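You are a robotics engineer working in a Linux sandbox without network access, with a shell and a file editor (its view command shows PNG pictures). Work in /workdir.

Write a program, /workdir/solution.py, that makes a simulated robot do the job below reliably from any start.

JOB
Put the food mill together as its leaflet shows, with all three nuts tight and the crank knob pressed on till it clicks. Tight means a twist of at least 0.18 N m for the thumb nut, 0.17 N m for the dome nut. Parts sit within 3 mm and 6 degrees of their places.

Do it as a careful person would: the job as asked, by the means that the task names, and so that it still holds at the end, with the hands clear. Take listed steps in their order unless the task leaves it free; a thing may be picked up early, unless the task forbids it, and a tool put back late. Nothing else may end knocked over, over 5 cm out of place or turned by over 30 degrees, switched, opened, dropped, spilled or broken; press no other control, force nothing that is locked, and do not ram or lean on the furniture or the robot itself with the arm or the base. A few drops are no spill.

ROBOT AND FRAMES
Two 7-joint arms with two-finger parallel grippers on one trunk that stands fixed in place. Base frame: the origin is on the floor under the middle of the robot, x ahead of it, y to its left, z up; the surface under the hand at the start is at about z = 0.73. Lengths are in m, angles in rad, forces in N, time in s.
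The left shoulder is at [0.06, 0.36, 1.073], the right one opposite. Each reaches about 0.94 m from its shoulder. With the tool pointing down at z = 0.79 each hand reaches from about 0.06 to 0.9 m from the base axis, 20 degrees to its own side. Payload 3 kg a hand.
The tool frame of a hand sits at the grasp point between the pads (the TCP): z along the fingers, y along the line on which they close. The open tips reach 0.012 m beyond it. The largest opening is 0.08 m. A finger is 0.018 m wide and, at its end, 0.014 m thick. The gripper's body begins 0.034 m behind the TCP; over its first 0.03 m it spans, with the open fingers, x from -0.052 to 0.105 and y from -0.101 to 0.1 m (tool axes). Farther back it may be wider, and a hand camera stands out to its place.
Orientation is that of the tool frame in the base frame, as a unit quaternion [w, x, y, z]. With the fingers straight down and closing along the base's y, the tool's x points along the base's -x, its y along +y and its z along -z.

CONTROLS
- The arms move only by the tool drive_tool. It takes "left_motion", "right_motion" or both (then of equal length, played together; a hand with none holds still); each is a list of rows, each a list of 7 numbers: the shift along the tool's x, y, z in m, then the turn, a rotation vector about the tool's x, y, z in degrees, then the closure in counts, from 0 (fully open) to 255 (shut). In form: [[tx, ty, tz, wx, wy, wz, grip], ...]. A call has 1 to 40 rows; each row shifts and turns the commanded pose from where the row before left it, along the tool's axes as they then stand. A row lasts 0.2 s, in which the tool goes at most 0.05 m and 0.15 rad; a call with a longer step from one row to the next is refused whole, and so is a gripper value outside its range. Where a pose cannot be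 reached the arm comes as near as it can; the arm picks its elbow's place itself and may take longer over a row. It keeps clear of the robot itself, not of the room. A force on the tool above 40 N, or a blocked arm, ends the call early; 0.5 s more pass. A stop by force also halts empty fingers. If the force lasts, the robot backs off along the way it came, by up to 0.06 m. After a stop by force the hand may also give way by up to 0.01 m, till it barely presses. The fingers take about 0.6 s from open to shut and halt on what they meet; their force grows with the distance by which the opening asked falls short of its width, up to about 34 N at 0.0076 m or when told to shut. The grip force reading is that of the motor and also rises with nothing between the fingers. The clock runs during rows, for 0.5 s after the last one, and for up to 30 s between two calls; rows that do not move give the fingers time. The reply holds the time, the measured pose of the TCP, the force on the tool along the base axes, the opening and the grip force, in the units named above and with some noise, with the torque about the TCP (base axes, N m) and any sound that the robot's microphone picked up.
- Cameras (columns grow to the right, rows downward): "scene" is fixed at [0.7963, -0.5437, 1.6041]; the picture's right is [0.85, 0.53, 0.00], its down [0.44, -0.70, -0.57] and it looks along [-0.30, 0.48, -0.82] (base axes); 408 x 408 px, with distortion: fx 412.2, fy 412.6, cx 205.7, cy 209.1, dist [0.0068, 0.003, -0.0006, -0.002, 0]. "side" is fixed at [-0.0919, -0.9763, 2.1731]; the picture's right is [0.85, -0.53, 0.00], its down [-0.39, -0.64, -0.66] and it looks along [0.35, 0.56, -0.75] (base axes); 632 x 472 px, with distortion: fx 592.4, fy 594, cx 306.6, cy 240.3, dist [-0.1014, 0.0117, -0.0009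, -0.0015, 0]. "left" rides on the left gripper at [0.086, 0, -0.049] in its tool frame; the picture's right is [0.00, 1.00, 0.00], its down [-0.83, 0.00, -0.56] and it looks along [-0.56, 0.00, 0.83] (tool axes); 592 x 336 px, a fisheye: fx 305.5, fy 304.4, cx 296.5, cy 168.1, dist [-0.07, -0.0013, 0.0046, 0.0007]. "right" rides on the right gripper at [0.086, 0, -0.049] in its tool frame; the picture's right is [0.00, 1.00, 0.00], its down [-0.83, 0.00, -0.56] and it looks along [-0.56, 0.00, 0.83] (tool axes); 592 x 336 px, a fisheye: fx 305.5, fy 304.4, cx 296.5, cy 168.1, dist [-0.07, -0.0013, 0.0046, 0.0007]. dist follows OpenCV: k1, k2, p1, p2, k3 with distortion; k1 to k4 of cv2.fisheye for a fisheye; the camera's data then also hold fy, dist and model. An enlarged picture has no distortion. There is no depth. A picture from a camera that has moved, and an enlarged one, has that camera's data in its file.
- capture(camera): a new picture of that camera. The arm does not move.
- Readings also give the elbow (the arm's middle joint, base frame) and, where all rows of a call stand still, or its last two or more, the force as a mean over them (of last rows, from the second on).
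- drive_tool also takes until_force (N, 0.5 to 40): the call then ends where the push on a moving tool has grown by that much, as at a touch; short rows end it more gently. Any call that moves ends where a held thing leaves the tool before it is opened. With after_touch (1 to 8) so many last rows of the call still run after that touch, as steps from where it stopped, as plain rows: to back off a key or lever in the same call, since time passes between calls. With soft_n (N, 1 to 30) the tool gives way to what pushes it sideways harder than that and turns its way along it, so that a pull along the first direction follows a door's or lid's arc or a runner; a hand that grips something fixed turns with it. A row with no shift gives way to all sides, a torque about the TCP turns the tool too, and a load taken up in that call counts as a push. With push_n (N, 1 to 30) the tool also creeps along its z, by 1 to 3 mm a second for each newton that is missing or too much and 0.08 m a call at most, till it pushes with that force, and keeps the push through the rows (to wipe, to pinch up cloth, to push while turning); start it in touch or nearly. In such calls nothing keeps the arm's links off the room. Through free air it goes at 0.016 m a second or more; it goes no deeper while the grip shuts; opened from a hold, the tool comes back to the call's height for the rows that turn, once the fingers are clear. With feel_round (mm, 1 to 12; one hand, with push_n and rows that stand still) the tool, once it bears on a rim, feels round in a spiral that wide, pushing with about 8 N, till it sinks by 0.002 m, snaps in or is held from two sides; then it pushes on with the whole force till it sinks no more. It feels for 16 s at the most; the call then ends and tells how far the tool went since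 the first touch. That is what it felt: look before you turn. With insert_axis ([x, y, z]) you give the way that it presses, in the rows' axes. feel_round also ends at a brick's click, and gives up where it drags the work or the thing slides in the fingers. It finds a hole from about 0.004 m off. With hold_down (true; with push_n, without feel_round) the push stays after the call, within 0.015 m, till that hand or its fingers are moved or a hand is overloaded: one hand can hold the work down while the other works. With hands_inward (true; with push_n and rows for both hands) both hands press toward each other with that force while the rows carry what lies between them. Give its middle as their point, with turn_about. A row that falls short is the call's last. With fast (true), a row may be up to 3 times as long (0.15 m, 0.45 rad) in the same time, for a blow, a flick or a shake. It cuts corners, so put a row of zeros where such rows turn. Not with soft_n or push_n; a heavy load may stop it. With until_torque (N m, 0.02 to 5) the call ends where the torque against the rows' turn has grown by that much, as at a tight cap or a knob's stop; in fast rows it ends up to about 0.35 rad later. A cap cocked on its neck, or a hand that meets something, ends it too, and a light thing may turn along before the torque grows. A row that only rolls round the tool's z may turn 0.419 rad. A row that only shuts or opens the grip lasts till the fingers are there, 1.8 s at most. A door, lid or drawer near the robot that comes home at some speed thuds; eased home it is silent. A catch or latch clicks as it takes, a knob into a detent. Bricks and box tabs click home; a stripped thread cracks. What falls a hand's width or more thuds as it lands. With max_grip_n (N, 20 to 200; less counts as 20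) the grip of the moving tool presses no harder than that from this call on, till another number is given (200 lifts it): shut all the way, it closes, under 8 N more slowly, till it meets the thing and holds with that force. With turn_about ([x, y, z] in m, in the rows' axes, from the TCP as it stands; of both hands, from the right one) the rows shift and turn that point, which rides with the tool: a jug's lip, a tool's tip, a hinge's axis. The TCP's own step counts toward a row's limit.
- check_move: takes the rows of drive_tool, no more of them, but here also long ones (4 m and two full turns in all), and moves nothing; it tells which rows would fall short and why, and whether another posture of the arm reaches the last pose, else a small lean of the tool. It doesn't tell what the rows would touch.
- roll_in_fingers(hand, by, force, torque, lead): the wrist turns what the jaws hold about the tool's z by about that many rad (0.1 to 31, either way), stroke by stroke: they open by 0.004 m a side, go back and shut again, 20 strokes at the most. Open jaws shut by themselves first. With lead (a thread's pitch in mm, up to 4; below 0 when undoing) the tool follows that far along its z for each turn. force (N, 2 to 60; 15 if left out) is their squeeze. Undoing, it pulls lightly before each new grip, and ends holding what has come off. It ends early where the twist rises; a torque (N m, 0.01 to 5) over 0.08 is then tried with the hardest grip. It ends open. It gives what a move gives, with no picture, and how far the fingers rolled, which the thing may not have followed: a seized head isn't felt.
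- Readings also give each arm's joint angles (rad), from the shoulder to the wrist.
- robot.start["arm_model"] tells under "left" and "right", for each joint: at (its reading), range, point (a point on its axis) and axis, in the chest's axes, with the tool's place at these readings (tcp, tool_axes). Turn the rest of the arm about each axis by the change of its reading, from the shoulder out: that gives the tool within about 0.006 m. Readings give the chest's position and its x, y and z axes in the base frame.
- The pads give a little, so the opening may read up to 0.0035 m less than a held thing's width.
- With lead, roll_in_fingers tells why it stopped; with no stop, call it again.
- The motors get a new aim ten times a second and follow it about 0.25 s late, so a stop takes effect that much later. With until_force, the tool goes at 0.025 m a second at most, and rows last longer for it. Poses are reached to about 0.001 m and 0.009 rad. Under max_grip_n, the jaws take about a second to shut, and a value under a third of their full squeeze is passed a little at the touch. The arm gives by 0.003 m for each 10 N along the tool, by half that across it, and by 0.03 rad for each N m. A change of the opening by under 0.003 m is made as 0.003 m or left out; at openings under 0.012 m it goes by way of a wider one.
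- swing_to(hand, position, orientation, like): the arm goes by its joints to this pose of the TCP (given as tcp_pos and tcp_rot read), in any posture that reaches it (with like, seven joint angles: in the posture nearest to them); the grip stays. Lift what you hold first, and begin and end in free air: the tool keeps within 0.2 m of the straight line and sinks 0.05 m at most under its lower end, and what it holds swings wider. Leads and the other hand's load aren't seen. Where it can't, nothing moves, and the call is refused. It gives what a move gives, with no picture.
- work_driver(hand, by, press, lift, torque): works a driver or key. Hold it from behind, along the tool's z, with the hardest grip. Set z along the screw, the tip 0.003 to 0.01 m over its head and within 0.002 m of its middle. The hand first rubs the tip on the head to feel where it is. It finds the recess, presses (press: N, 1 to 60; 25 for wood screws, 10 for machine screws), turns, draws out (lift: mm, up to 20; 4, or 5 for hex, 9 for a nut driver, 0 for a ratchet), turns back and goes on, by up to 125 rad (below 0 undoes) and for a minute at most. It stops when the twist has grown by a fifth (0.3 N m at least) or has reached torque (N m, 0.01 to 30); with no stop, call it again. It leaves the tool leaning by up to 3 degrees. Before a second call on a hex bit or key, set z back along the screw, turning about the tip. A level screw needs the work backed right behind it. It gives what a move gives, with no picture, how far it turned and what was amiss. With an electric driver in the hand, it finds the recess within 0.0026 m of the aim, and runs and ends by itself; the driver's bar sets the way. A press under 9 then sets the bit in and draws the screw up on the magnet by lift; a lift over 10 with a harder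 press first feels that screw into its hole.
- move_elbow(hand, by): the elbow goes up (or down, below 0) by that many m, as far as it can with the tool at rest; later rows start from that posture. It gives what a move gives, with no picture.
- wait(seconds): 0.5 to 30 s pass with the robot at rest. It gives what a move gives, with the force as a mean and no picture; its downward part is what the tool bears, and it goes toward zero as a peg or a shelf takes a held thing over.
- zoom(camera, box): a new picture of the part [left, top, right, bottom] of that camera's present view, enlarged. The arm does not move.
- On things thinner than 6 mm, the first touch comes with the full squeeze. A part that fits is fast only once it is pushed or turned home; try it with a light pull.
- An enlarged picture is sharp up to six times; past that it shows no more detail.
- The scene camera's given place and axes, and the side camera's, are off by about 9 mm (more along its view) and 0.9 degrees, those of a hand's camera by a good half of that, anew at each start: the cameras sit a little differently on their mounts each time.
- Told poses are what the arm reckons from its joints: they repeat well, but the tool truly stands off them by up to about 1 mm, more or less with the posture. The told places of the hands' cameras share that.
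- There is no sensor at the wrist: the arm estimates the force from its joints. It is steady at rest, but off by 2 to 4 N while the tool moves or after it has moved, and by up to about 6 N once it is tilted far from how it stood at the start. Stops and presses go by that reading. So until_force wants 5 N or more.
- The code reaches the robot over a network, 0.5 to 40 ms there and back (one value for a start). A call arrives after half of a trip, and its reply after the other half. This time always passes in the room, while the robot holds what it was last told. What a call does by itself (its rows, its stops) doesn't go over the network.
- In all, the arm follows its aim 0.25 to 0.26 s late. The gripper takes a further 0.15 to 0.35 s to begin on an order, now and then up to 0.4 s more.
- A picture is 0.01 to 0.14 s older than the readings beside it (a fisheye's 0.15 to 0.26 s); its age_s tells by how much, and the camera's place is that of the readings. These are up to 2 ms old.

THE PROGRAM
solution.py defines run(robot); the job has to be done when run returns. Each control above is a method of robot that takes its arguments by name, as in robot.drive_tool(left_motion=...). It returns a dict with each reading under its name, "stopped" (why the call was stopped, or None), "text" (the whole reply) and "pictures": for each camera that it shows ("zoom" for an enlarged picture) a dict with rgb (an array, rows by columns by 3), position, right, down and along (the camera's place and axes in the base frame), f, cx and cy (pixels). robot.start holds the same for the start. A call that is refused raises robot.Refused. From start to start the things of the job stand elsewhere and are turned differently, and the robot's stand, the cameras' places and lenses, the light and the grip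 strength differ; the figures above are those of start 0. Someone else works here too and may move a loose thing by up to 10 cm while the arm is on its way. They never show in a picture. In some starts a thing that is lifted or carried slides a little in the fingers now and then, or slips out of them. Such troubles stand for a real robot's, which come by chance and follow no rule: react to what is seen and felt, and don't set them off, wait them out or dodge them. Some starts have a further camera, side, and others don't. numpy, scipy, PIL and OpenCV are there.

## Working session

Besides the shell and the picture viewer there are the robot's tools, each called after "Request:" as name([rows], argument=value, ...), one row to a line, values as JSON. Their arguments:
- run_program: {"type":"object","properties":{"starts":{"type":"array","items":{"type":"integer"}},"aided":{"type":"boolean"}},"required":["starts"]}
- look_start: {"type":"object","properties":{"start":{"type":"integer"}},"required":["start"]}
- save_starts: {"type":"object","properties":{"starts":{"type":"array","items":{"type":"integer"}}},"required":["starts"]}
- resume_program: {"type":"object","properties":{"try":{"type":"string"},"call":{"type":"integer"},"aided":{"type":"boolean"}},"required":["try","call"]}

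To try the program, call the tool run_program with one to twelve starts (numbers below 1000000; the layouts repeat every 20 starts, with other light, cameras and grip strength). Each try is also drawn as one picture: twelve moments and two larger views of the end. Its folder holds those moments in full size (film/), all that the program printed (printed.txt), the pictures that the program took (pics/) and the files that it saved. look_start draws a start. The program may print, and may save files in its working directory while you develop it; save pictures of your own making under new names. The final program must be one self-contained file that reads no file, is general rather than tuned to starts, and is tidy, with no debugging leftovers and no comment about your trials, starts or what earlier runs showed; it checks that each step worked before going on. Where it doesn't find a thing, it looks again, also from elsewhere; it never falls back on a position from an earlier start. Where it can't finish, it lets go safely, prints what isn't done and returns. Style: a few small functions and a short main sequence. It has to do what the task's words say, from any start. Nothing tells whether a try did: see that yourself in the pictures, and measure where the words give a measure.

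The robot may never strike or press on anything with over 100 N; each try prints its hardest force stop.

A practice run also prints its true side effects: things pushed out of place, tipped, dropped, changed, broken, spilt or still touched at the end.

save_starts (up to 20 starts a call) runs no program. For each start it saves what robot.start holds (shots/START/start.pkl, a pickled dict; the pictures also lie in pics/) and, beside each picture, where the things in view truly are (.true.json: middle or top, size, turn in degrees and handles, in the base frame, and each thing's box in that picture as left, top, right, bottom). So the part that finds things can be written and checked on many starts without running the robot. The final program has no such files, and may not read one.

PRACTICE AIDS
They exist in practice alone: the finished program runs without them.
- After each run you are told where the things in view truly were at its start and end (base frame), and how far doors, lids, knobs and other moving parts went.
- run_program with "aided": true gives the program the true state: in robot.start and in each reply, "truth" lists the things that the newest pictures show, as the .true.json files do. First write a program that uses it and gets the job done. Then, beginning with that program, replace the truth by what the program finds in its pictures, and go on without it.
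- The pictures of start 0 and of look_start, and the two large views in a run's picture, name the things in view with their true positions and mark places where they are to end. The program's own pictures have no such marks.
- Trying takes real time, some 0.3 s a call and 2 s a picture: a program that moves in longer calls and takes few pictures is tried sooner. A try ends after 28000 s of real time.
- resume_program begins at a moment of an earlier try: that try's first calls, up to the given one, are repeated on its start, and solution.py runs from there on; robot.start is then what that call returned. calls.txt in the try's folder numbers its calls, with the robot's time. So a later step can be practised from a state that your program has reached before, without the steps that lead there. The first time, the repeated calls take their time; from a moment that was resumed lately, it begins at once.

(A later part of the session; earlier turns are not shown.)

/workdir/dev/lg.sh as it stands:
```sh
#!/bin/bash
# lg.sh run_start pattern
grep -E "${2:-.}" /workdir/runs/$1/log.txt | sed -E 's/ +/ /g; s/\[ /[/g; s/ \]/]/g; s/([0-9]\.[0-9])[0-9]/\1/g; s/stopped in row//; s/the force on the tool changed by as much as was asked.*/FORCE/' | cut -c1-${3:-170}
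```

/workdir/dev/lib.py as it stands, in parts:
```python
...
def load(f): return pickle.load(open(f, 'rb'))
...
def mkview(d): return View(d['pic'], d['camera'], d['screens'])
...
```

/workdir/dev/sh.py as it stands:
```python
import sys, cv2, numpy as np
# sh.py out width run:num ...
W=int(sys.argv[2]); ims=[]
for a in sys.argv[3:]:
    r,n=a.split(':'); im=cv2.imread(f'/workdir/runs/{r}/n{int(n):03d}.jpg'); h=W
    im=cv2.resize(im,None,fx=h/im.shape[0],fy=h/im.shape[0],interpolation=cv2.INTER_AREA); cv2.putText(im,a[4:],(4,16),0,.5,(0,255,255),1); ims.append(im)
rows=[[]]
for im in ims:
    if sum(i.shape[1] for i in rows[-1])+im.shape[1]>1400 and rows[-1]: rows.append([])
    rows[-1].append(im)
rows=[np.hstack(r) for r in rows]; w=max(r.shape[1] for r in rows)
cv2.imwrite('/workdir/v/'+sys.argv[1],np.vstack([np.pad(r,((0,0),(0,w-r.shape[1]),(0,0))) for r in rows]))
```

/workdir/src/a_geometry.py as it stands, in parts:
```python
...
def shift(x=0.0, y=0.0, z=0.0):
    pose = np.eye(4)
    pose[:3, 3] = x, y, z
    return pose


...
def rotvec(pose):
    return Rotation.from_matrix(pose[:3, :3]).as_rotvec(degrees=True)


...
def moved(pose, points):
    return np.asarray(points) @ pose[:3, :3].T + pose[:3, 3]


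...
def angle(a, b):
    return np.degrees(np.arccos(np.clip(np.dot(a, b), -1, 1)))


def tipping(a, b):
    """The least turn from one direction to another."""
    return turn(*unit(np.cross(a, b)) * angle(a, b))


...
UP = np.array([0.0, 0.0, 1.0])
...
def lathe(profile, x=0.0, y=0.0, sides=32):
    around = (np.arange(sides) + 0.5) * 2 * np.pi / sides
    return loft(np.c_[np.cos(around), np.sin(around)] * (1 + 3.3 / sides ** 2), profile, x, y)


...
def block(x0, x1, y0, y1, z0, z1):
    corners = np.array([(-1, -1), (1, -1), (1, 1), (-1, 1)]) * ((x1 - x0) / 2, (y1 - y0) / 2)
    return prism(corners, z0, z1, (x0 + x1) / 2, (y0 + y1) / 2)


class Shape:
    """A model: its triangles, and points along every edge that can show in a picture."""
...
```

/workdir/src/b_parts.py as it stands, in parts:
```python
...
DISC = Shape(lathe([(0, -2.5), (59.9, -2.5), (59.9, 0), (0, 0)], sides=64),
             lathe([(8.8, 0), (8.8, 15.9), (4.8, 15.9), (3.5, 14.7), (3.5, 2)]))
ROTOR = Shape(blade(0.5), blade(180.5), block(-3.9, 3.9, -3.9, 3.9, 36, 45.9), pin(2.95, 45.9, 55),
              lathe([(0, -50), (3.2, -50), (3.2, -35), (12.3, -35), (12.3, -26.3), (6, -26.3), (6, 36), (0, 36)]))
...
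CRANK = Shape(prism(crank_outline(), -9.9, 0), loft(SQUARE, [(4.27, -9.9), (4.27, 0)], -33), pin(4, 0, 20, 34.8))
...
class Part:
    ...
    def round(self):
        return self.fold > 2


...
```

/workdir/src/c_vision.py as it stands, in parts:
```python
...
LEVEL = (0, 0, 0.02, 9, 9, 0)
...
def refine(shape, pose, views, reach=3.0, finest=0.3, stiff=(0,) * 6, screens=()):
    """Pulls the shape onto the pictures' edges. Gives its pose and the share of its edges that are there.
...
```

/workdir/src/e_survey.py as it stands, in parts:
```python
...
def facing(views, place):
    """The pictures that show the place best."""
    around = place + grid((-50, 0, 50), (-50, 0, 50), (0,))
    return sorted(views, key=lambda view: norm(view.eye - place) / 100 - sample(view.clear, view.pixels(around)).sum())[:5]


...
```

View /workdir/v/a.png

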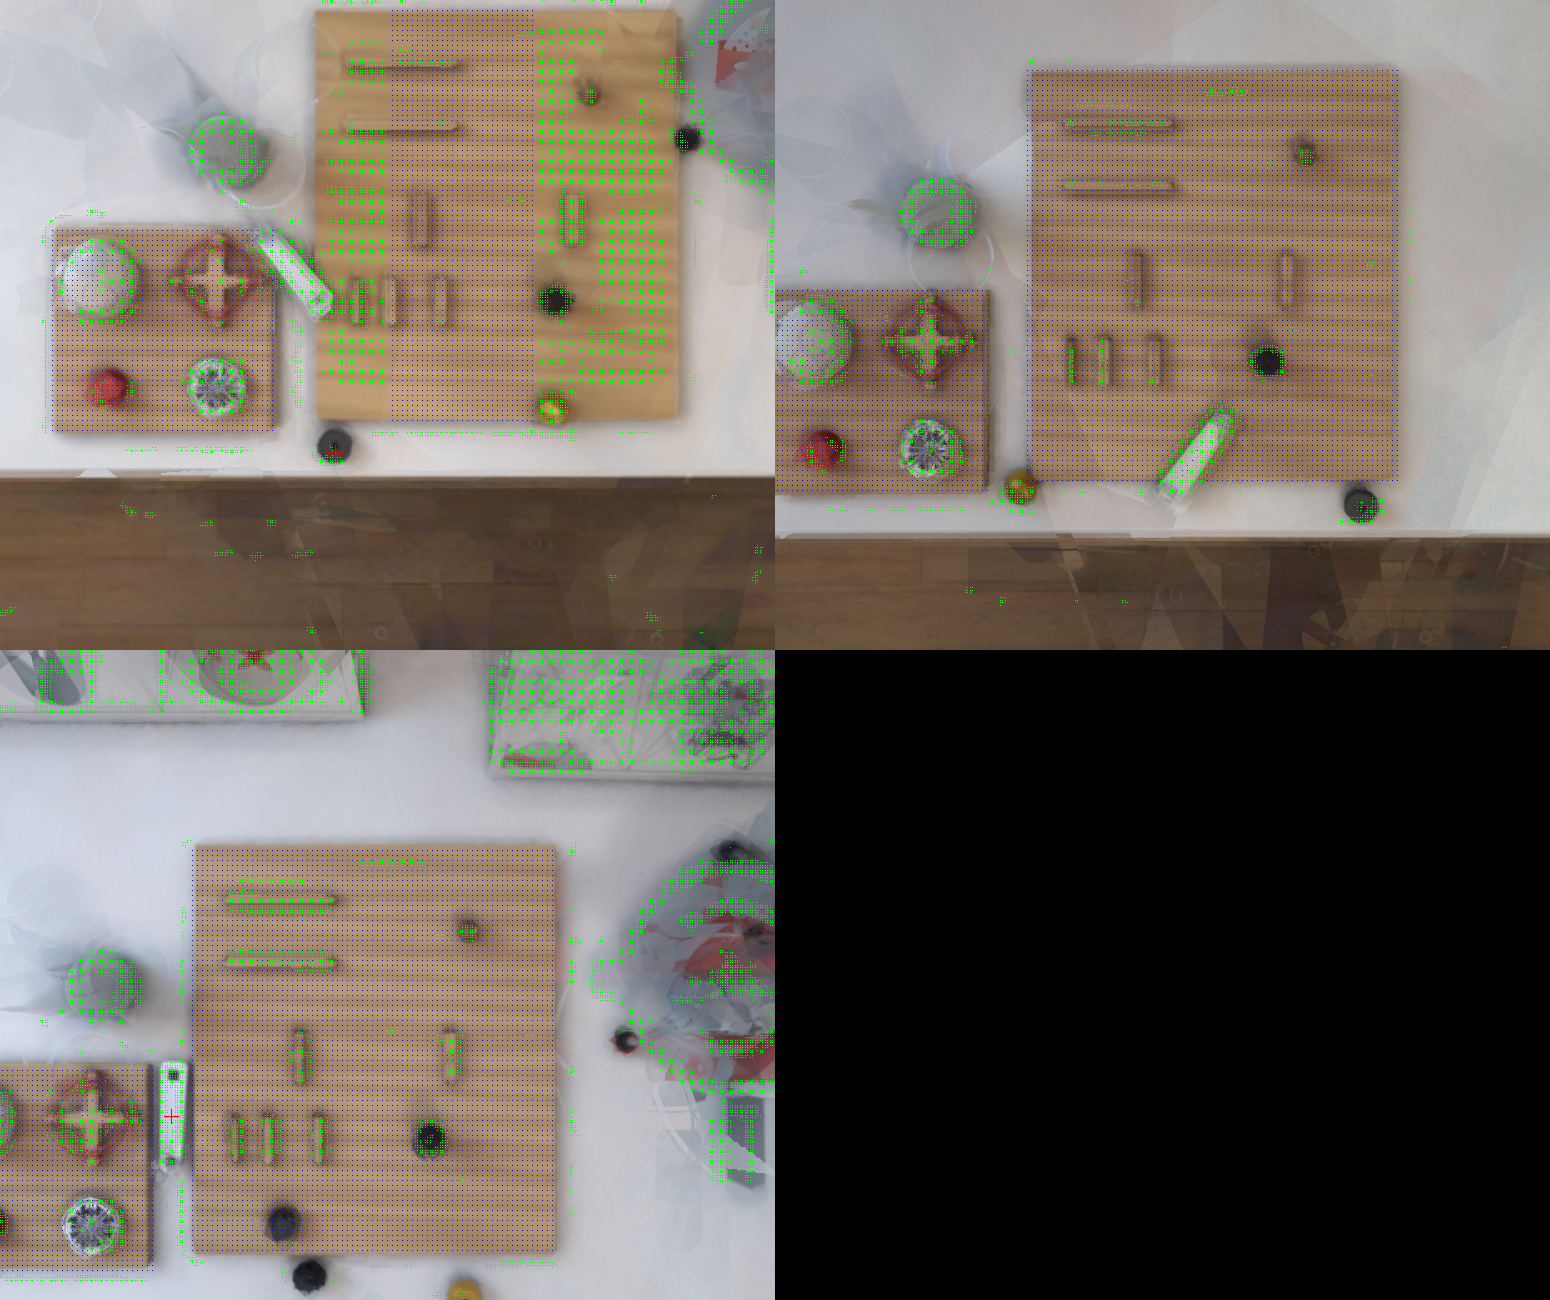

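```bash
cd /workdir && echo == 30; dev/lg.sh 021_start30 "." 150 | awk -F'[][]' '($2>=255 && $2<=305) || ($2>=486 && $2<=750) || ($2>=900 && $2<=1050)' | grep -vE "planned|dump|sightings hopper|measure|pregrasp|at grasp"; echo == 24; dev/lg.sh 021_start24 "." 150 | awk -F'[][]' '($2>=760 && $2<=1050)' | grep -vE "planned|dump|pregrasp"; grep -h "left the tool" runs/*/log.txt | cut -c1-120
```

```text
== 30
[257] inspect cross bar [475.2 50.3 753.0]/[0.1 0.1 89.8] 0.8 tilt 0.1 #20
[257] plan fit right 9.0 7.5 0 (89.8 [0.0 0.1 0.]) (90.0 [-0. -0. 0.]) 0
[274] in hand cross bar [474.8 49.0 783.0]/[0.8 0.8 89.4] 0.9 [0.8 -0.8 -0.2]/[-0.9 0. 0.4] 27.7 #23
[276] HEARD thud
[276] stopped right [483.1 14.9 955.2]/[-127. 127. 0.2]  8 (right hand): the held thing left the tool; the commanded pose is now the
[276] TROUBLE the cross bar has slipped out of the fingers
[283] inspect cross bar [480.5 33.5 753.1]/[-0.1 -0.2 89.7] 0.9 tilt 0.2 #24
[283] plan fit right 2.7 1.2 0 (89.7 [0.0 -0.2 0.]) (90.0 [-0. -0. 0.]) 0
[299] in hand cross bar [480.7 32.0 782.9]/[1.1 0.9 89.2] 0.9 [1.0 -1.1 0.0]/[-1.6 0.2 0.3] 27.3 #27
[305] in hand cross bar [512.3 -230.1 912.6]/[0.1 -0.5 90.] 0.9 [-0.0 -0.0 -0.1]/[0.3 -0.2 0.1] 27.3 #28
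[305] hover [512.5 -230.2 729.0]/[-0. -0. 0.6] 0.9 [-0.1 0.4 -0.7]/[-0. -0. 0.5] #29
[486] felt [9.7 4.4 3.8]/[0.1 -0.2 -0.3]
[486] in hand thumb nut [519.2 -122.0 870.5]/[-0.3 0.2 29.8] 0.9 [0.1 0.0 -0.3]/[0.2 0.6 0.] 24.2 #48
[486] off [5.9 8.5 4.2] [9.4 4.3 4.2]/[-0.3 0.3 -0.3]
[491] in hand thumb nut [513.1 -130.3 895.6]/[5.4 -11.2 29.7] 0.7 [2.2 0.1 0.3]/[0.6 -12.9 0.] 24.2 #49
[491] hover [515.9 -231.9 729.7]/[-0. 0. 0.] 0.2 [2.6 -1.3 -0.1]/[0. 0. 0.] #50
[499] mill [530.5 -211.7 729.9]/[0. 0. -5.7] 0.1 #51
[554] HEARD thud
[554] stopped right [492. 24.6 1141.]/[-92.7 -144.5 -7.9]  14 (right hand): the held thing left the tool; the commanded pose is now th
[554] TROUBLE the thumb nut has slipped out of the fingers
[565] inspect thumb nut [313.2 185.2 726.3]/[0.1 70. -0.1] 0.4 tilt 69.9 #52
[623] sightings thumb nut [(0.9, 518, -32, 743), (0.8, 432, 204, 739), (0.6, 416, -16, 752), (0.5, 438, -18, 743)]
[650] inspect thumb nut [522.8 -28.6 737.3]/[-25.9 172.9 1.2] 0.4 tilt 174.8 #54
[661] inspect thumb nut [432.9 203.5 740.9]/[-40. 39.5 84.1] 0.9 tilt 50.8 #55
[661] spot 3.3 [538.5 17.4 756.7]/[-78.2 135.5 18.1]
[661] plan lay right 66.4 22.1 -36 25.5 (79.6 [-15.5 -9.0 0.]) (60.0 [22.5 -13. 0.]) 0
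[679] stopped right [431. 207.1 749.9]/[112.1 -134. 27.2]  13 (right hand): FORCE
[683] in hand thumb nut [431.2 202.6 771.0]/[-39.8 37.7 84.9] 0.9 [1.3 1.0 -0.5]/[0.6 -1.6 -0.4] 24.2 #58
[690] stopped right [538.9 18.5 769.9]/[-79. 135.6 17.5]  9 (right hand): FORCE
[690] laid [539.7 20.8 760.4]/[-4.6 8.3 75.] [0.3 1.0 13.1]
[703] inspect thumb nut [539.9 20.4 746.8]/[-0.9 0.7 109.5] 0.8 tilt 0.9 #59
[703] plan fit right 0.9 0.6 0 (49.5 [-0.9 -0.3 0.]) (24.3 [0. 0. 0.]) 0
[727] in hand thumb nut [539.8 20.6 776.5]/[0.2 1.3 109.6] 0.9 [-0.3 0.0 -0.9]/[-0.8 0.3 0.] 24.6 #62
[731] in hand thumb nut [540.0 -112.1 896.0]/[-0.5 -0.2 84.2] 0.8 [0.0 0.1 -0.0]/[0.6 -0.1 -0.] 24.2 #63
[731] hover [530.6 -214.0 730.0]/[0. -0. -7.4] 0.2 [0.3 -2.2 0.0]/[0. -0. -1.7] #64
[739] mill [548.8 -196.8 729.8]/[-0. 0. 0.1] 0.8 #65
[745] in hand thumb nut [546.8 -97.7 893.3]/[-0.6 -0.5 90.6] 0.9 [-0.3 0.0 2.4]/[0.4 -0.7 0.] 24.2 #66
[745] hover [547.9 -196.7 729.2]/[-0. 0. 0.1] 0.8 [-0.9 0.0 -0.5]/[-0. -0. -0.1] #67
[749] stopped right [549.1 -96.9 884.7]/[46.7 -173.4 0.2]  5 (right hand): FORCE
[749] down [0.1 -0.6 8.0]/[-0. 0.1 0.]
[900] felt [0.7 -7.8 13.0]/[-0.2 -0.7 0.6]
[901] in hand thumb nut [592.9 -81.2 879.5]/[3.6 -0.5 90.5] 0.8 [-0.2 -0.3 -0.1]/[-2.7 0.9 -0.6] 24.2 #76
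[901] off [7.8 1.0 13.1] [1.0 -7.8 13.1]/[2. -2.6 0.7]
[906] in hand thumb nut [585.2 -82.1 895.1]/[-3.1 -9.1 89.5] 0.8 [1.7 -0.0 0.5]/[0.7 -8.5 0.6] 24.2 #77
[906] hover [583.7 -180.6 729.8]/[0. 0. 0.4] 0.3 [-1.1 1.5 -0.0]/[-0. 0. 0.6] #78
[914] mill [602.8 -163.1 729.9]/[0. 0. -7.8] 0.2 #79
[917] HEARD thud, thud
[917] stopped right [499.3 -347.4 1088.7]/[100.5 -148.6 5.]  7 (right hand): the held thing left the tool; the commanded pose is now the
[917] TROUBLE the thumb nut has slipped out of the fingers
[926] inspect thumb nut [523.3 8.3 730.2]/[-0. 111.6 0.] 0.2 tilt 111.5 #80
[984] sightings thumb nut [(0.9, 518, -31, 743), (0.7, 374, -161, 742), (0.5, 416, -16, 752), (0.5, 437, -13, 748)]
[1012] inspect thumb nut [517.7 -31.5 747.0]/[139.7 111.9 -1.9] 0.8 tilt 178.4 #82
[1012] spot 8.9 [512.2 44.6 760.0]/[147.5 -39.5 68.8]
[1012] plan lay right 209.1 17.4 156 25.5 (-27.2 [-12.5 -20.9 0.]) (150.0 [-25. -43.3 0.]) 0
[1040] in hand thumb nut [518.0 -32.0 776.6]/[-140.3 -112.4 0.3] 0.9 [-0.4 -0.5 0.3]/[-1.8 0.4 0.8] 24.6 #85
[1045] HEARD thud
[1045] stopped right [513. 16.5 954.5]/[-106.3 117.3 -55.4]  22 (right hand): the held thing left the tool; the commanded pose is now th
[1045] TROUBLE the thumb nut has slipped out of the fingers
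== 24
[760] in hand thumb nut [725.7 -100.8 875.6]/[3.4 -0.9 144.1] 0.8 [1.2 -0.1 -2.0]/[-0.5 1.3 -0.3] 24.5 #61
[760] off [7.2 -6.0 9.1] [-9.3 1.6 9.1]/[0.1 -2.6 1.]
[765] in hand thumb nut [719.8 -93.8 895.1]/[-7.9 -5.6 143.2] 0.8 [-0.0 0.0 0.8]/[0.7 -7.1 0.6] 24.5 #62
[765] hover [704.9 -193.4 730.0]/[0. 0. -6.8] 0.2 [-2.2 -0.5 0.0]/[0. 0. 0.1] #63
[773] mill [727.4 -195.6 730.3]/[0. -0. -6.4] 0.3 #64
[828] sightings hopper [(0.6, 726, -191, 733), (0.3, 199, -289, 721), (0.2, 206, 404, 725)]
[865] mill [730.7 -196.5 729.9]/[0. -0. -5.9] 0.5 #66
[870] travel right [741. -136.7 981.1]/[57.8 -148.4 5.5] [744.1 -95.1 905.5]/[33.6 -150.7 10.7]
[870] TROUBLE the right hand did not get where it was sent
[875] stopped right [519.7 -141.2 803.]/[73.2 162.9 -3.6]  22 (right hand): the force on the tool passed its limit at 40 N (the readin
[875] travel right [519.7 -141.2 803.]/[73.2 162.9 -3.6] [519.4 -141. 770.1]/[73.4 164.3 -3.2]
[885] inspect thumb nut [530.5 -122.6 749.5]/[-42.2 41.9 83.1] 0.3 tilt 53.8 #67
[942] sightings thumb nut [(0.9, 444, 183, 735), (0.4, 559, 5, 772), (0.4, 769, -250, 755), (0.4, 804, -196, 742)]
[974] inspect thumb nut [443.3 181.9 736.4]/[-2.5 1.9 105.] 0.8 tilt 2.7 #69
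[974] plan fit right 1.5 1.4 0 (75.0 [-2.6 -0.7 0.]) (24.0 [0. -0. 0.]) 0
[979] HEARD thud
[987] stopped right [443.3 183.7 766.7]/[109.1 -142.1 3.4]  4 (right hand): FORCE
[987] at grasp [-0.4 -0.3 -21.3]/[-0.1 -0.4 0.]
[987] TROUBLE the fingers met something on the way to the thumb nut
[995] stopped right [517.8 -140.9 771.2]/[73.5 163.5 -3.4]  3 (right hand): FORCE
[995] laid [518.3 -141.9 761.5]/[-29.5 -3.7 69.5] [-1.6 0.1 26.1]
[1013] inspect thumb nut [458.8 171.3 746.7]/[0. 2.8 -1.3] 0.8 tilt 2.8 #72
[1013] plan fit right 2.2 2.0 0 (-1.3 [0.0 2.8 0.]) (24.0 [0. -0. 0.]) 0
[1030] at grasp [-0.4 -0.0 -0.5]/[0. -0.1 -0.3]
[1034] in hand thumb nut [458.7 171.0 775.2]/[0.3 3.5 -1.9] 0.8 [-0.7 -0.1 0.6]/[-0.4 0.5 0.] 24.2 #75
[1040] in hand thumb nut [742.6 -96.3 895.8]/[-0.1 0.2 24.] 0.9 [0.0 0.0 0.1]/[0.1 0.3 -0.] 24.2 #76
[1040] hover [735.5 -195.4 729.4]/[0. 0. -4.7] 0.8 [4.6 1.6 -0.5]/[0. 0. 1.2] #77
[1048] mill [737.0 -195.3 729.7]/[-0. -0. -4.8] 0.8 #78
[596] stopped right [563.8 -52.3 954.8]/[-47.  172.4  -1.6] stopped in row 12 (right hand): the held thing left the tool
[1228] stopped right [415.  225.5 791.8]/[-107.   144.3   -0.2] stopped in row 5 (right hand): the held thing left the t
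[427] stopped right [410.  -16.4 916.5]/[ -3.9 150.4   0.9] stopped in row 4 (right hand): the held thing left the tool;
[716] stopped right [460.8  40.8 955. ]/[  2.5 162.2  -0.3] stopped in row 11 (right hand): the held thing left the tool
[1267] stopped right [536.1  57.8 955.5]/[-146.   105.     0.4] stopped in row 8 (right hand): the held thing left the t
[276] stopped right [483.1  14.9 955.2]/[-127.   127.     0.2] stopped in row 8 (right hand): the held thing left the to
[554] stopped right [ 492.    24.6 1141. ]/[ -92.7 -144.5   -7.9] stopped in row 14 (right hand): the held thing left th
[917] stopped right [ 499.3 -347.4 1088.7]/[ 100.5 -148.6    5. ] stopped in row 7 (right hand): the held thing left the
[1045] stopped right [513.   16.5 954.5]/[-106.3  117.3  -55.4] stopped in row 22 (right hand): the held thing left the 
[1518] stopped right [ 473.4   -9.  1141. ]/[ -70.  -157.4   -5.5] stopped in row 10 (right hand): the held thing left t
[474] stopped right [ 451.3 -290.1 1014.3]/[-10.2 178.2  -6.4] stopped in row 5 (right hand): the held thing left the to
```

```bash
cd /workdir && python dev/sh.py a.png 340 021_start35:76 021_start35:78 021_start35:83 021_start35:85 021_start30:54 021_start20:86; grep -n "" runs/021_start35/calls.txt | awk '$2>=1380 && $2<=1392'; dev/lg.sh 021_start35 "." 175 | awk -F'[][]' '($2>=1386 && $2<=1610)' | grep -vE "planned|dump|inspect|sightings"
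```

```text
514:514 1380.0 s drive_tool
515:515 1380.0 s zoom
516:516 1380.8 s drive_tool
517:517 1385.8 s drive_tool
518:518 1386.5 s drive_tool
519:519 1391.6 s drive_tool
[1386] travel left [473.4 -21.1 929.8]/[-148.4 -40.4 -67.8] [472.7 -24.1 780.3]/[-147.5 -39.5 -68.8]
[1386] TROUBLE the left hand did not get where it was sent
[1395] stopped left [502.2 24.9 761.1]/[139.3 81.1 -36.5]  16 (left hand): FORCE
[1395] laid [499.1 19.3 751.7]/[-46.3 79.5 47.3] [0.8 0. 0.1]
[1556] TROUBLE the thumb nut is nowhere to be seen
[1579] spot 5.8 [455.8 12.7 755.3]/[-125. -72.1 -58.3]
[1579] plan lay left 67.1 13.8 60 25.5 (-119.7 [-25.2 14.4 0.]) (-120.0 [43.3 -25. 0.]) 0
[1591] pregrasp thumb nut [499.6 19.8 751.8]/[-67.7 59. 17.9] 0.8 [-0.1 0. 0.1] [-0.3 -0.1 0.1] #98
[1596] at grasp [-0.2 -0.0 0.0]/[-0.1 0.1 0.1]
[1600] in hand thumb nut [499.6 20.0 781.7]/[-46.5 80.4 46.7] 0.7 [0.4 0.0 -0.5]/[0.1 0.1 0.2] 24.9 #99
[1605] travel left [463.9 14.4 950.7]/[-132.9 -76.3 -47.2] [455.8 12.7 780.3]/[-125. -72.1 -58.3]
[1605] TROUBLE the left hand did not get where it was sent
```

View /workdir/v/a.png

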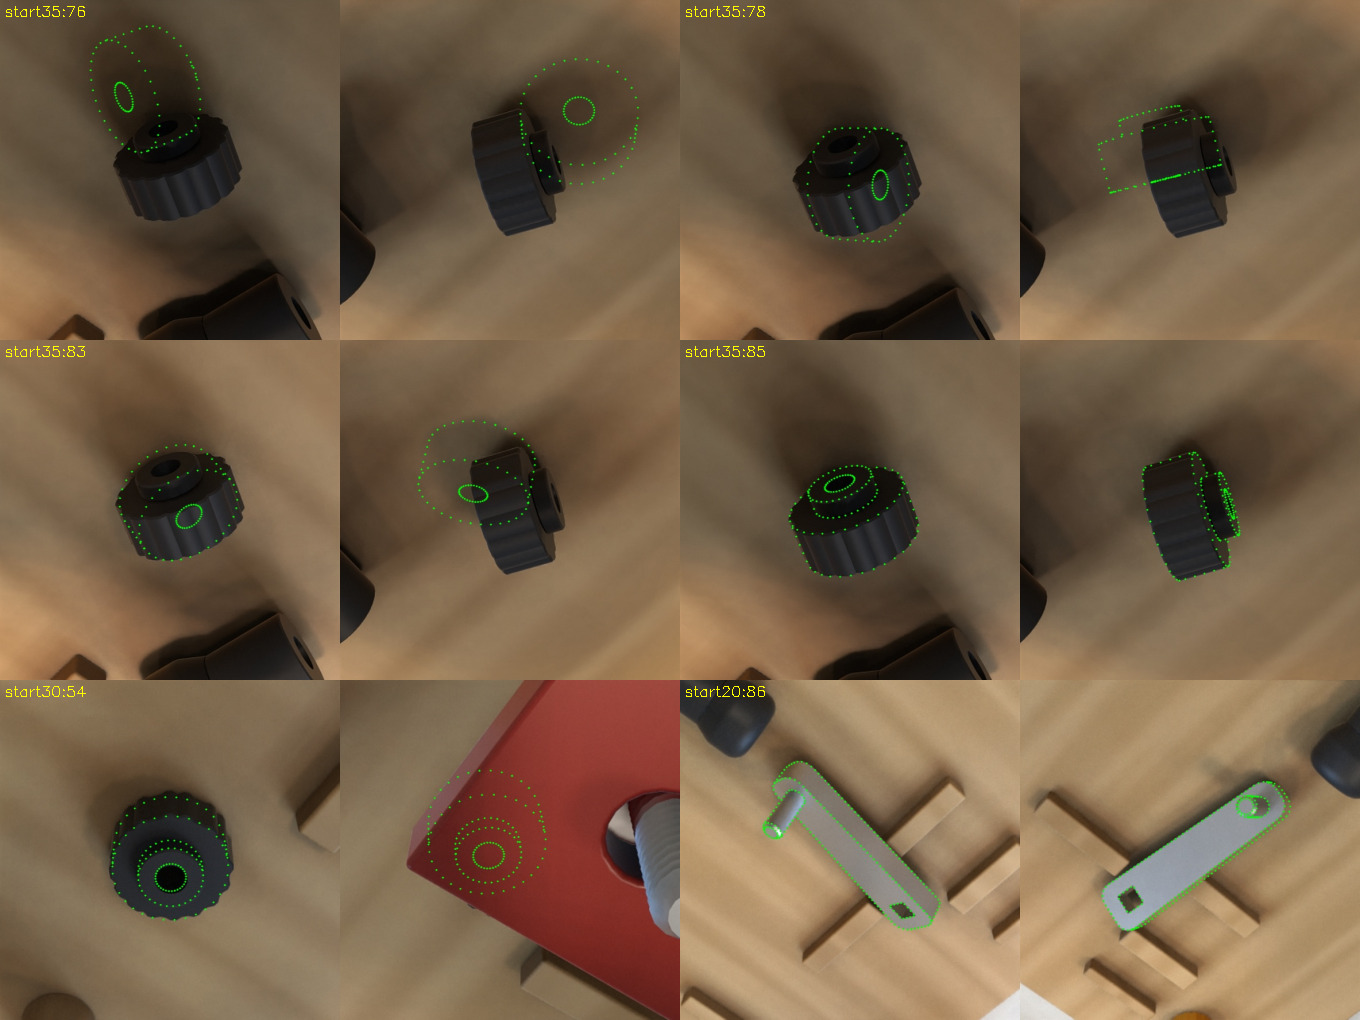

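```bash
cd /workdir/dev && cat > t13.py <<'EOF'
from pl import *
from scipy.spatial import ConvexHull
for name,shape,com in (('rotor',ROTOR,(0,0,-14)),('crank',CRANK,(-1,0,-4)),('disc',DISC,(0,0,0))):
    P=np.unique(shape.faces.reshape(-1,3).round(3),axis=0); H=ConvexHull(P); out=[]
    for s,e in zip(H.simplices,H.equations):
        q=np.array(com)-(e[:3]@com+e[3])*e[:3]; a,b,c=P[s]; w=np.linalg.lstsq(np.c_[b-a,c-a],q-a,rcond=None)[0]
        if w.min()>-.03 and w.sum()<1.03: out.append((*rotvec(tipping(e[:3],-UP)).round(0)[:2].tolist(),round(angle(e[:3],-UP)),round(-(e[:3]@com+e[3]),1)))
    print(name,sorted(set(out),key=lambda o:o[2]))
# board
V=[mkview(v) for v in load('/workdir/runs/021_start26/ring072.pkl')['views']]
def rib(x,y,dx,dy,h=8): return block(x-dx,x+dx,y-dy,y+dy,0,h)
base=shift(480,150,740)
print(refine(Shape(block(-163,163,-145,145,-10,0)),base,V,4,.5,LEVEL))
for r in [(120,75,4,45),(70,75,4,45),(-5,60,20,4),(-5,-60,20,4),(-70,110,20,3),(-70,84,20,4),(-70,45,20,4)]:
    best=[]
    for dw in (-1,0,1):
      for dl in (-2,0,2):
        dx,dy=(r[2]+dw,r[3]+dl) if r[2]<r[3] else (r[2]+dl,r[3]+dw)
        p,s=refine(Shape(rib(0,0,dx,dy)),base@shift(*r[:2]),facing(V,moved(base,(*r[:2],0))),2.5,.5,(0,0,0,9,9,9)); best.append((round(s,2),dx,dy,(p[:3,3]-base[:3,3]).round(1).tolist()))
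    print(r,max(best))
for rad in (7,8,9,10):
    p,s=refine(Shape(lathe([(rad,0),(rad,18),(3.6,18),(3.6,10)])),base@shift(95,-75),facing(V,moved(base,(95,-75,0))),2.5,.5,(0,0,0,9,9,9)); print(rad,round(s,2),p[:3,3]-base[:3,3])
for sx,sy in ((163,145),(165,145),(162,145),(163,146),(164,144)):
    print(sx,sy,refine(Shape(block(-sx,sx,-sy,sy,-10,0)),base,V,2,.5,LEVEL)[1])
EOF
OMP_NUM_THREADS=1 python t13.py; grep -h "rolled" ../runs/021_start21/log.txt | awk 'NR<=3 || (NR>=19 && NR<=24)' | cut -c1-90
```

```text
rotor [(0.0, 0.0, 0, np.float64(36.0)), (1.0, 3.0, 3, np.float64(36.1)), (-1.0, -3.0, 3, np.float64(36.1)), (0.0, 3.0, 3, np.float64(36.1)), (1.0, -3.0, 3, np.float64(36.1)), (0.0, -3.0, 3, np.float64(36.1)), (-1.0, 3.0, 3, np.float64(36.1)), (-22.0, -4.0, 22, np.float64(34.5)), (22.0, 4.0, 22, np.float64(34.5)), (10.0, 117.0, 118, np.float64(34.0)), (-10.0, -117.0, 118, np.float64(34.0)), (0.0, 0.0, 180, np.float64(69.0))]
crank [(0.0, 0.0, 0, np.float64(5.9)), (0.0, -90.0, 90, np.float64(43.1)), (90.0, 3.0, 90, np.float64(9.6)), (0.0, 90.0, 90, np.float64(45.4)), (-90.0, 3.0, 90, np.float64(9.6)), (0.0, 107.0, 107, np.float64(44.7)), (-0.0, -165.0, 165, np.float64(14.8))]
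disc [(0.0, 0.0, 0, np.float64(2.5)), (90.0, 9.0, 90, np.float64(59.9)), (42.0, 79.0, 90, np.float64(59.9)), (79.0, 42.0, 90, np.float64(59.9)), (83.0, -34.0, 90, np.float64(59.9)), (-9.0, -90.0, 90, np.float64(59.9)), (88.0, 18.0, 90, np.float64(59.9)), (-86.0, -26.0, 90, np.float64(59.9)), (-70.0, -57.0, 90, np.float64(59.9)), (-26.0, -86.0, 90, np.float64(59.9)), (0.0, -90.0, 90, np.float64(59.9)), (83.0, 34.0, 90, np.float64(59.9)), (-86.0, 26.0, 90, np.float64(59.9)), (-75.0, 50.0, 90, np.float64(59.9)), (-57.0, 70.0, 90, np.float64(59.9)), (-83.0, 34.0, 90, np.float64(59.9)), (86.0, -26.0, 90, np.float64(59.9)), (70.0, -57.0, 90, np.float64(59.9)), (-18.0, -88.0, 90, np.float64(59.9)), (75.0, -50.0, 90, np.float64(59.9)), (-79.0, 42.0, 90, np.float64(59.9)), (75.0, 50.0, 90, np.float64(59.9)), (-75.0, -50.0, 90, np.float64(59.9)), (64.0, 64.0, 90, np.float64(59.9)), (-88.0, -18.0, 90, np.float64(59.9)), (18.0, 88.0, 90, np.float64(59.9)), (-90.0, 0.0, 90, np.float64(59.9)), (-42.0, 79.0, 90, np.float64(59.9)), (-34.0, -83.0, 90, np.float64(59.9)), (90.0, -9.0, 90, np.float64(59.9)), (9.0, 90.0, 90, np.float64(59.9)), (-79.0, -42.0, 90, np.float64(59.9)), (-9.0, 90.0, 90, np.float64(59.9)), (-42.0, -79.0, 90, np.float64(59.9)), (50.0, 75.0, 90, np.float64(59.9)), (70.0, 57.0, 90, np.float64(59.9)), (50.0, -75.0, 90, np.float64(59.9)), (88.0, -18.0, 90, np.float64(59.9)), (26.0, 86.0, 90, np.float64(59.9)), (34.0, 83.0, 90, np.float64(59.9)), (0.0, 90.0, 90, np.float64(59.9)), (-64.0, 64.0, 90, np.float64(59.9)), (-88.0, 18.0, 90, np.float64(59.9)), (-90.0, 9.0, 90, np.float64(59.9)), (90.0, 0.0, 90, np.float64(59.9)), (-64.0, -64.0, 90, np.float64(59.9)), (-34.0, 83.0, 90, np.float64(59.9)), (-18.0, 88.0, 90, np.float64(59.9)), (79.0, -42.0, 90, np.float64(59.9)), (57.0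, 70.0, 90, np.float64(59.9)), (-26.0, 86.0, 90, np.float64(59.9)), (-70.0, 57.0, 90, np.float64(59.9)), (-50.0, 75.0, 90, np.float64(59.9)), (26.0, -86.0, 90, np.float64(59.9)), (18.0, -88.0, 90, np.float64(59.9)), (57.0, -70.0, 90, np.float64(59.9)), (34.0, -83.0, 90, np.float64(59.9)), (86.0, 26.0, 90, np.float64(59.9)), (-83.0, -34.0, 90, np.float64(59.9)), (-57.0, -70.0, 90, np.float64(59.9)), (9.0, -90.0, 90, np.float64(59.9)), (-50.0, -75.0, 90, np.float64(59.9)), (42.0, -79.0, 90, np.float64(59.9)), (-90.0, -9.0, 90, np.float64(59.9)), (64.0, -64.0, 90, np.float64(59.9)), (0.0, 0.0, 180, np.float64(15.9))]
(array([[  1.  ,  -0.  ,   0.  , 480.51],
       [  0.  ,   1.  ,   0.  , 150.53],
       [ -0.  ,  -0.  ,   1.  , 740.22],
       [  0.  ,   0.  ,   0.  ,   1.  ]]), np.float64(0.8937151094110571))
(120, 75, 4, 45) (np.float64(0.93), 3, 43, [119.8, 75.6, -0.2])
(70, 75, 4, 45) (np.float64(0.94), 4, 45, [70.4, 75.7, -2.4])
(-5, 60, 20, 4) (np.float64(0.82), 22, 5, [-4.9, 60.5, -1.3])
(-5, -60, 20, 4) (np.float64(0.83), 20, 5, [-3.8, -59.2, -2.5])
(-70, 110, 20, 3) (np.float64(0.79), 20, 2, [-70.4, 111.4, -2.4])
(-70, 84, 20, 4) (np.float64(0.86), 18, 4, [-68.7, 85.3, -2.0])
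(-70, 45, 20, 4) (np.float64(0.86), 20, 5, [-70.0, 45.2, -1.9])
7 0.61 [ 94.05 -76.19  -3.78]
8 0.76 [ 95.07 -74.62  -1.37]
9 0.8 [ 95.06 -74.41  -0.51]
10 0.72 [ 95.44 -73.9    0.63]
163 145 0.8938447415035315
165 145 0.9214196281826156
162 145 0.860612672538098
163 146 0.815199321726224
164 144 0.9260993559589622
[569] rolled 4.99 [-0.29  0.06 -0.28] None
[593] rolled 9.98 [-0.29 -0.04 -0.68] None
[616] rolled 14.98 [-0.89  0.16 -0.98] None
[1243] rolled 2.98 [ 0.23  0.58 -0.03] None
[1252] rolled 3.98 [-0.97 -0.42 -0.23] None
[1261] rolled 4.97 [-0.07 -0.22 -0.63] None
[1280] rolled 5.97 [0.03 0.68 0.37] None
[1288] rolled 6.96 [-0.07 -0.52 -0.03] None
[1297] rolled 7.96 [-0.67  0.38  0.17] None
```

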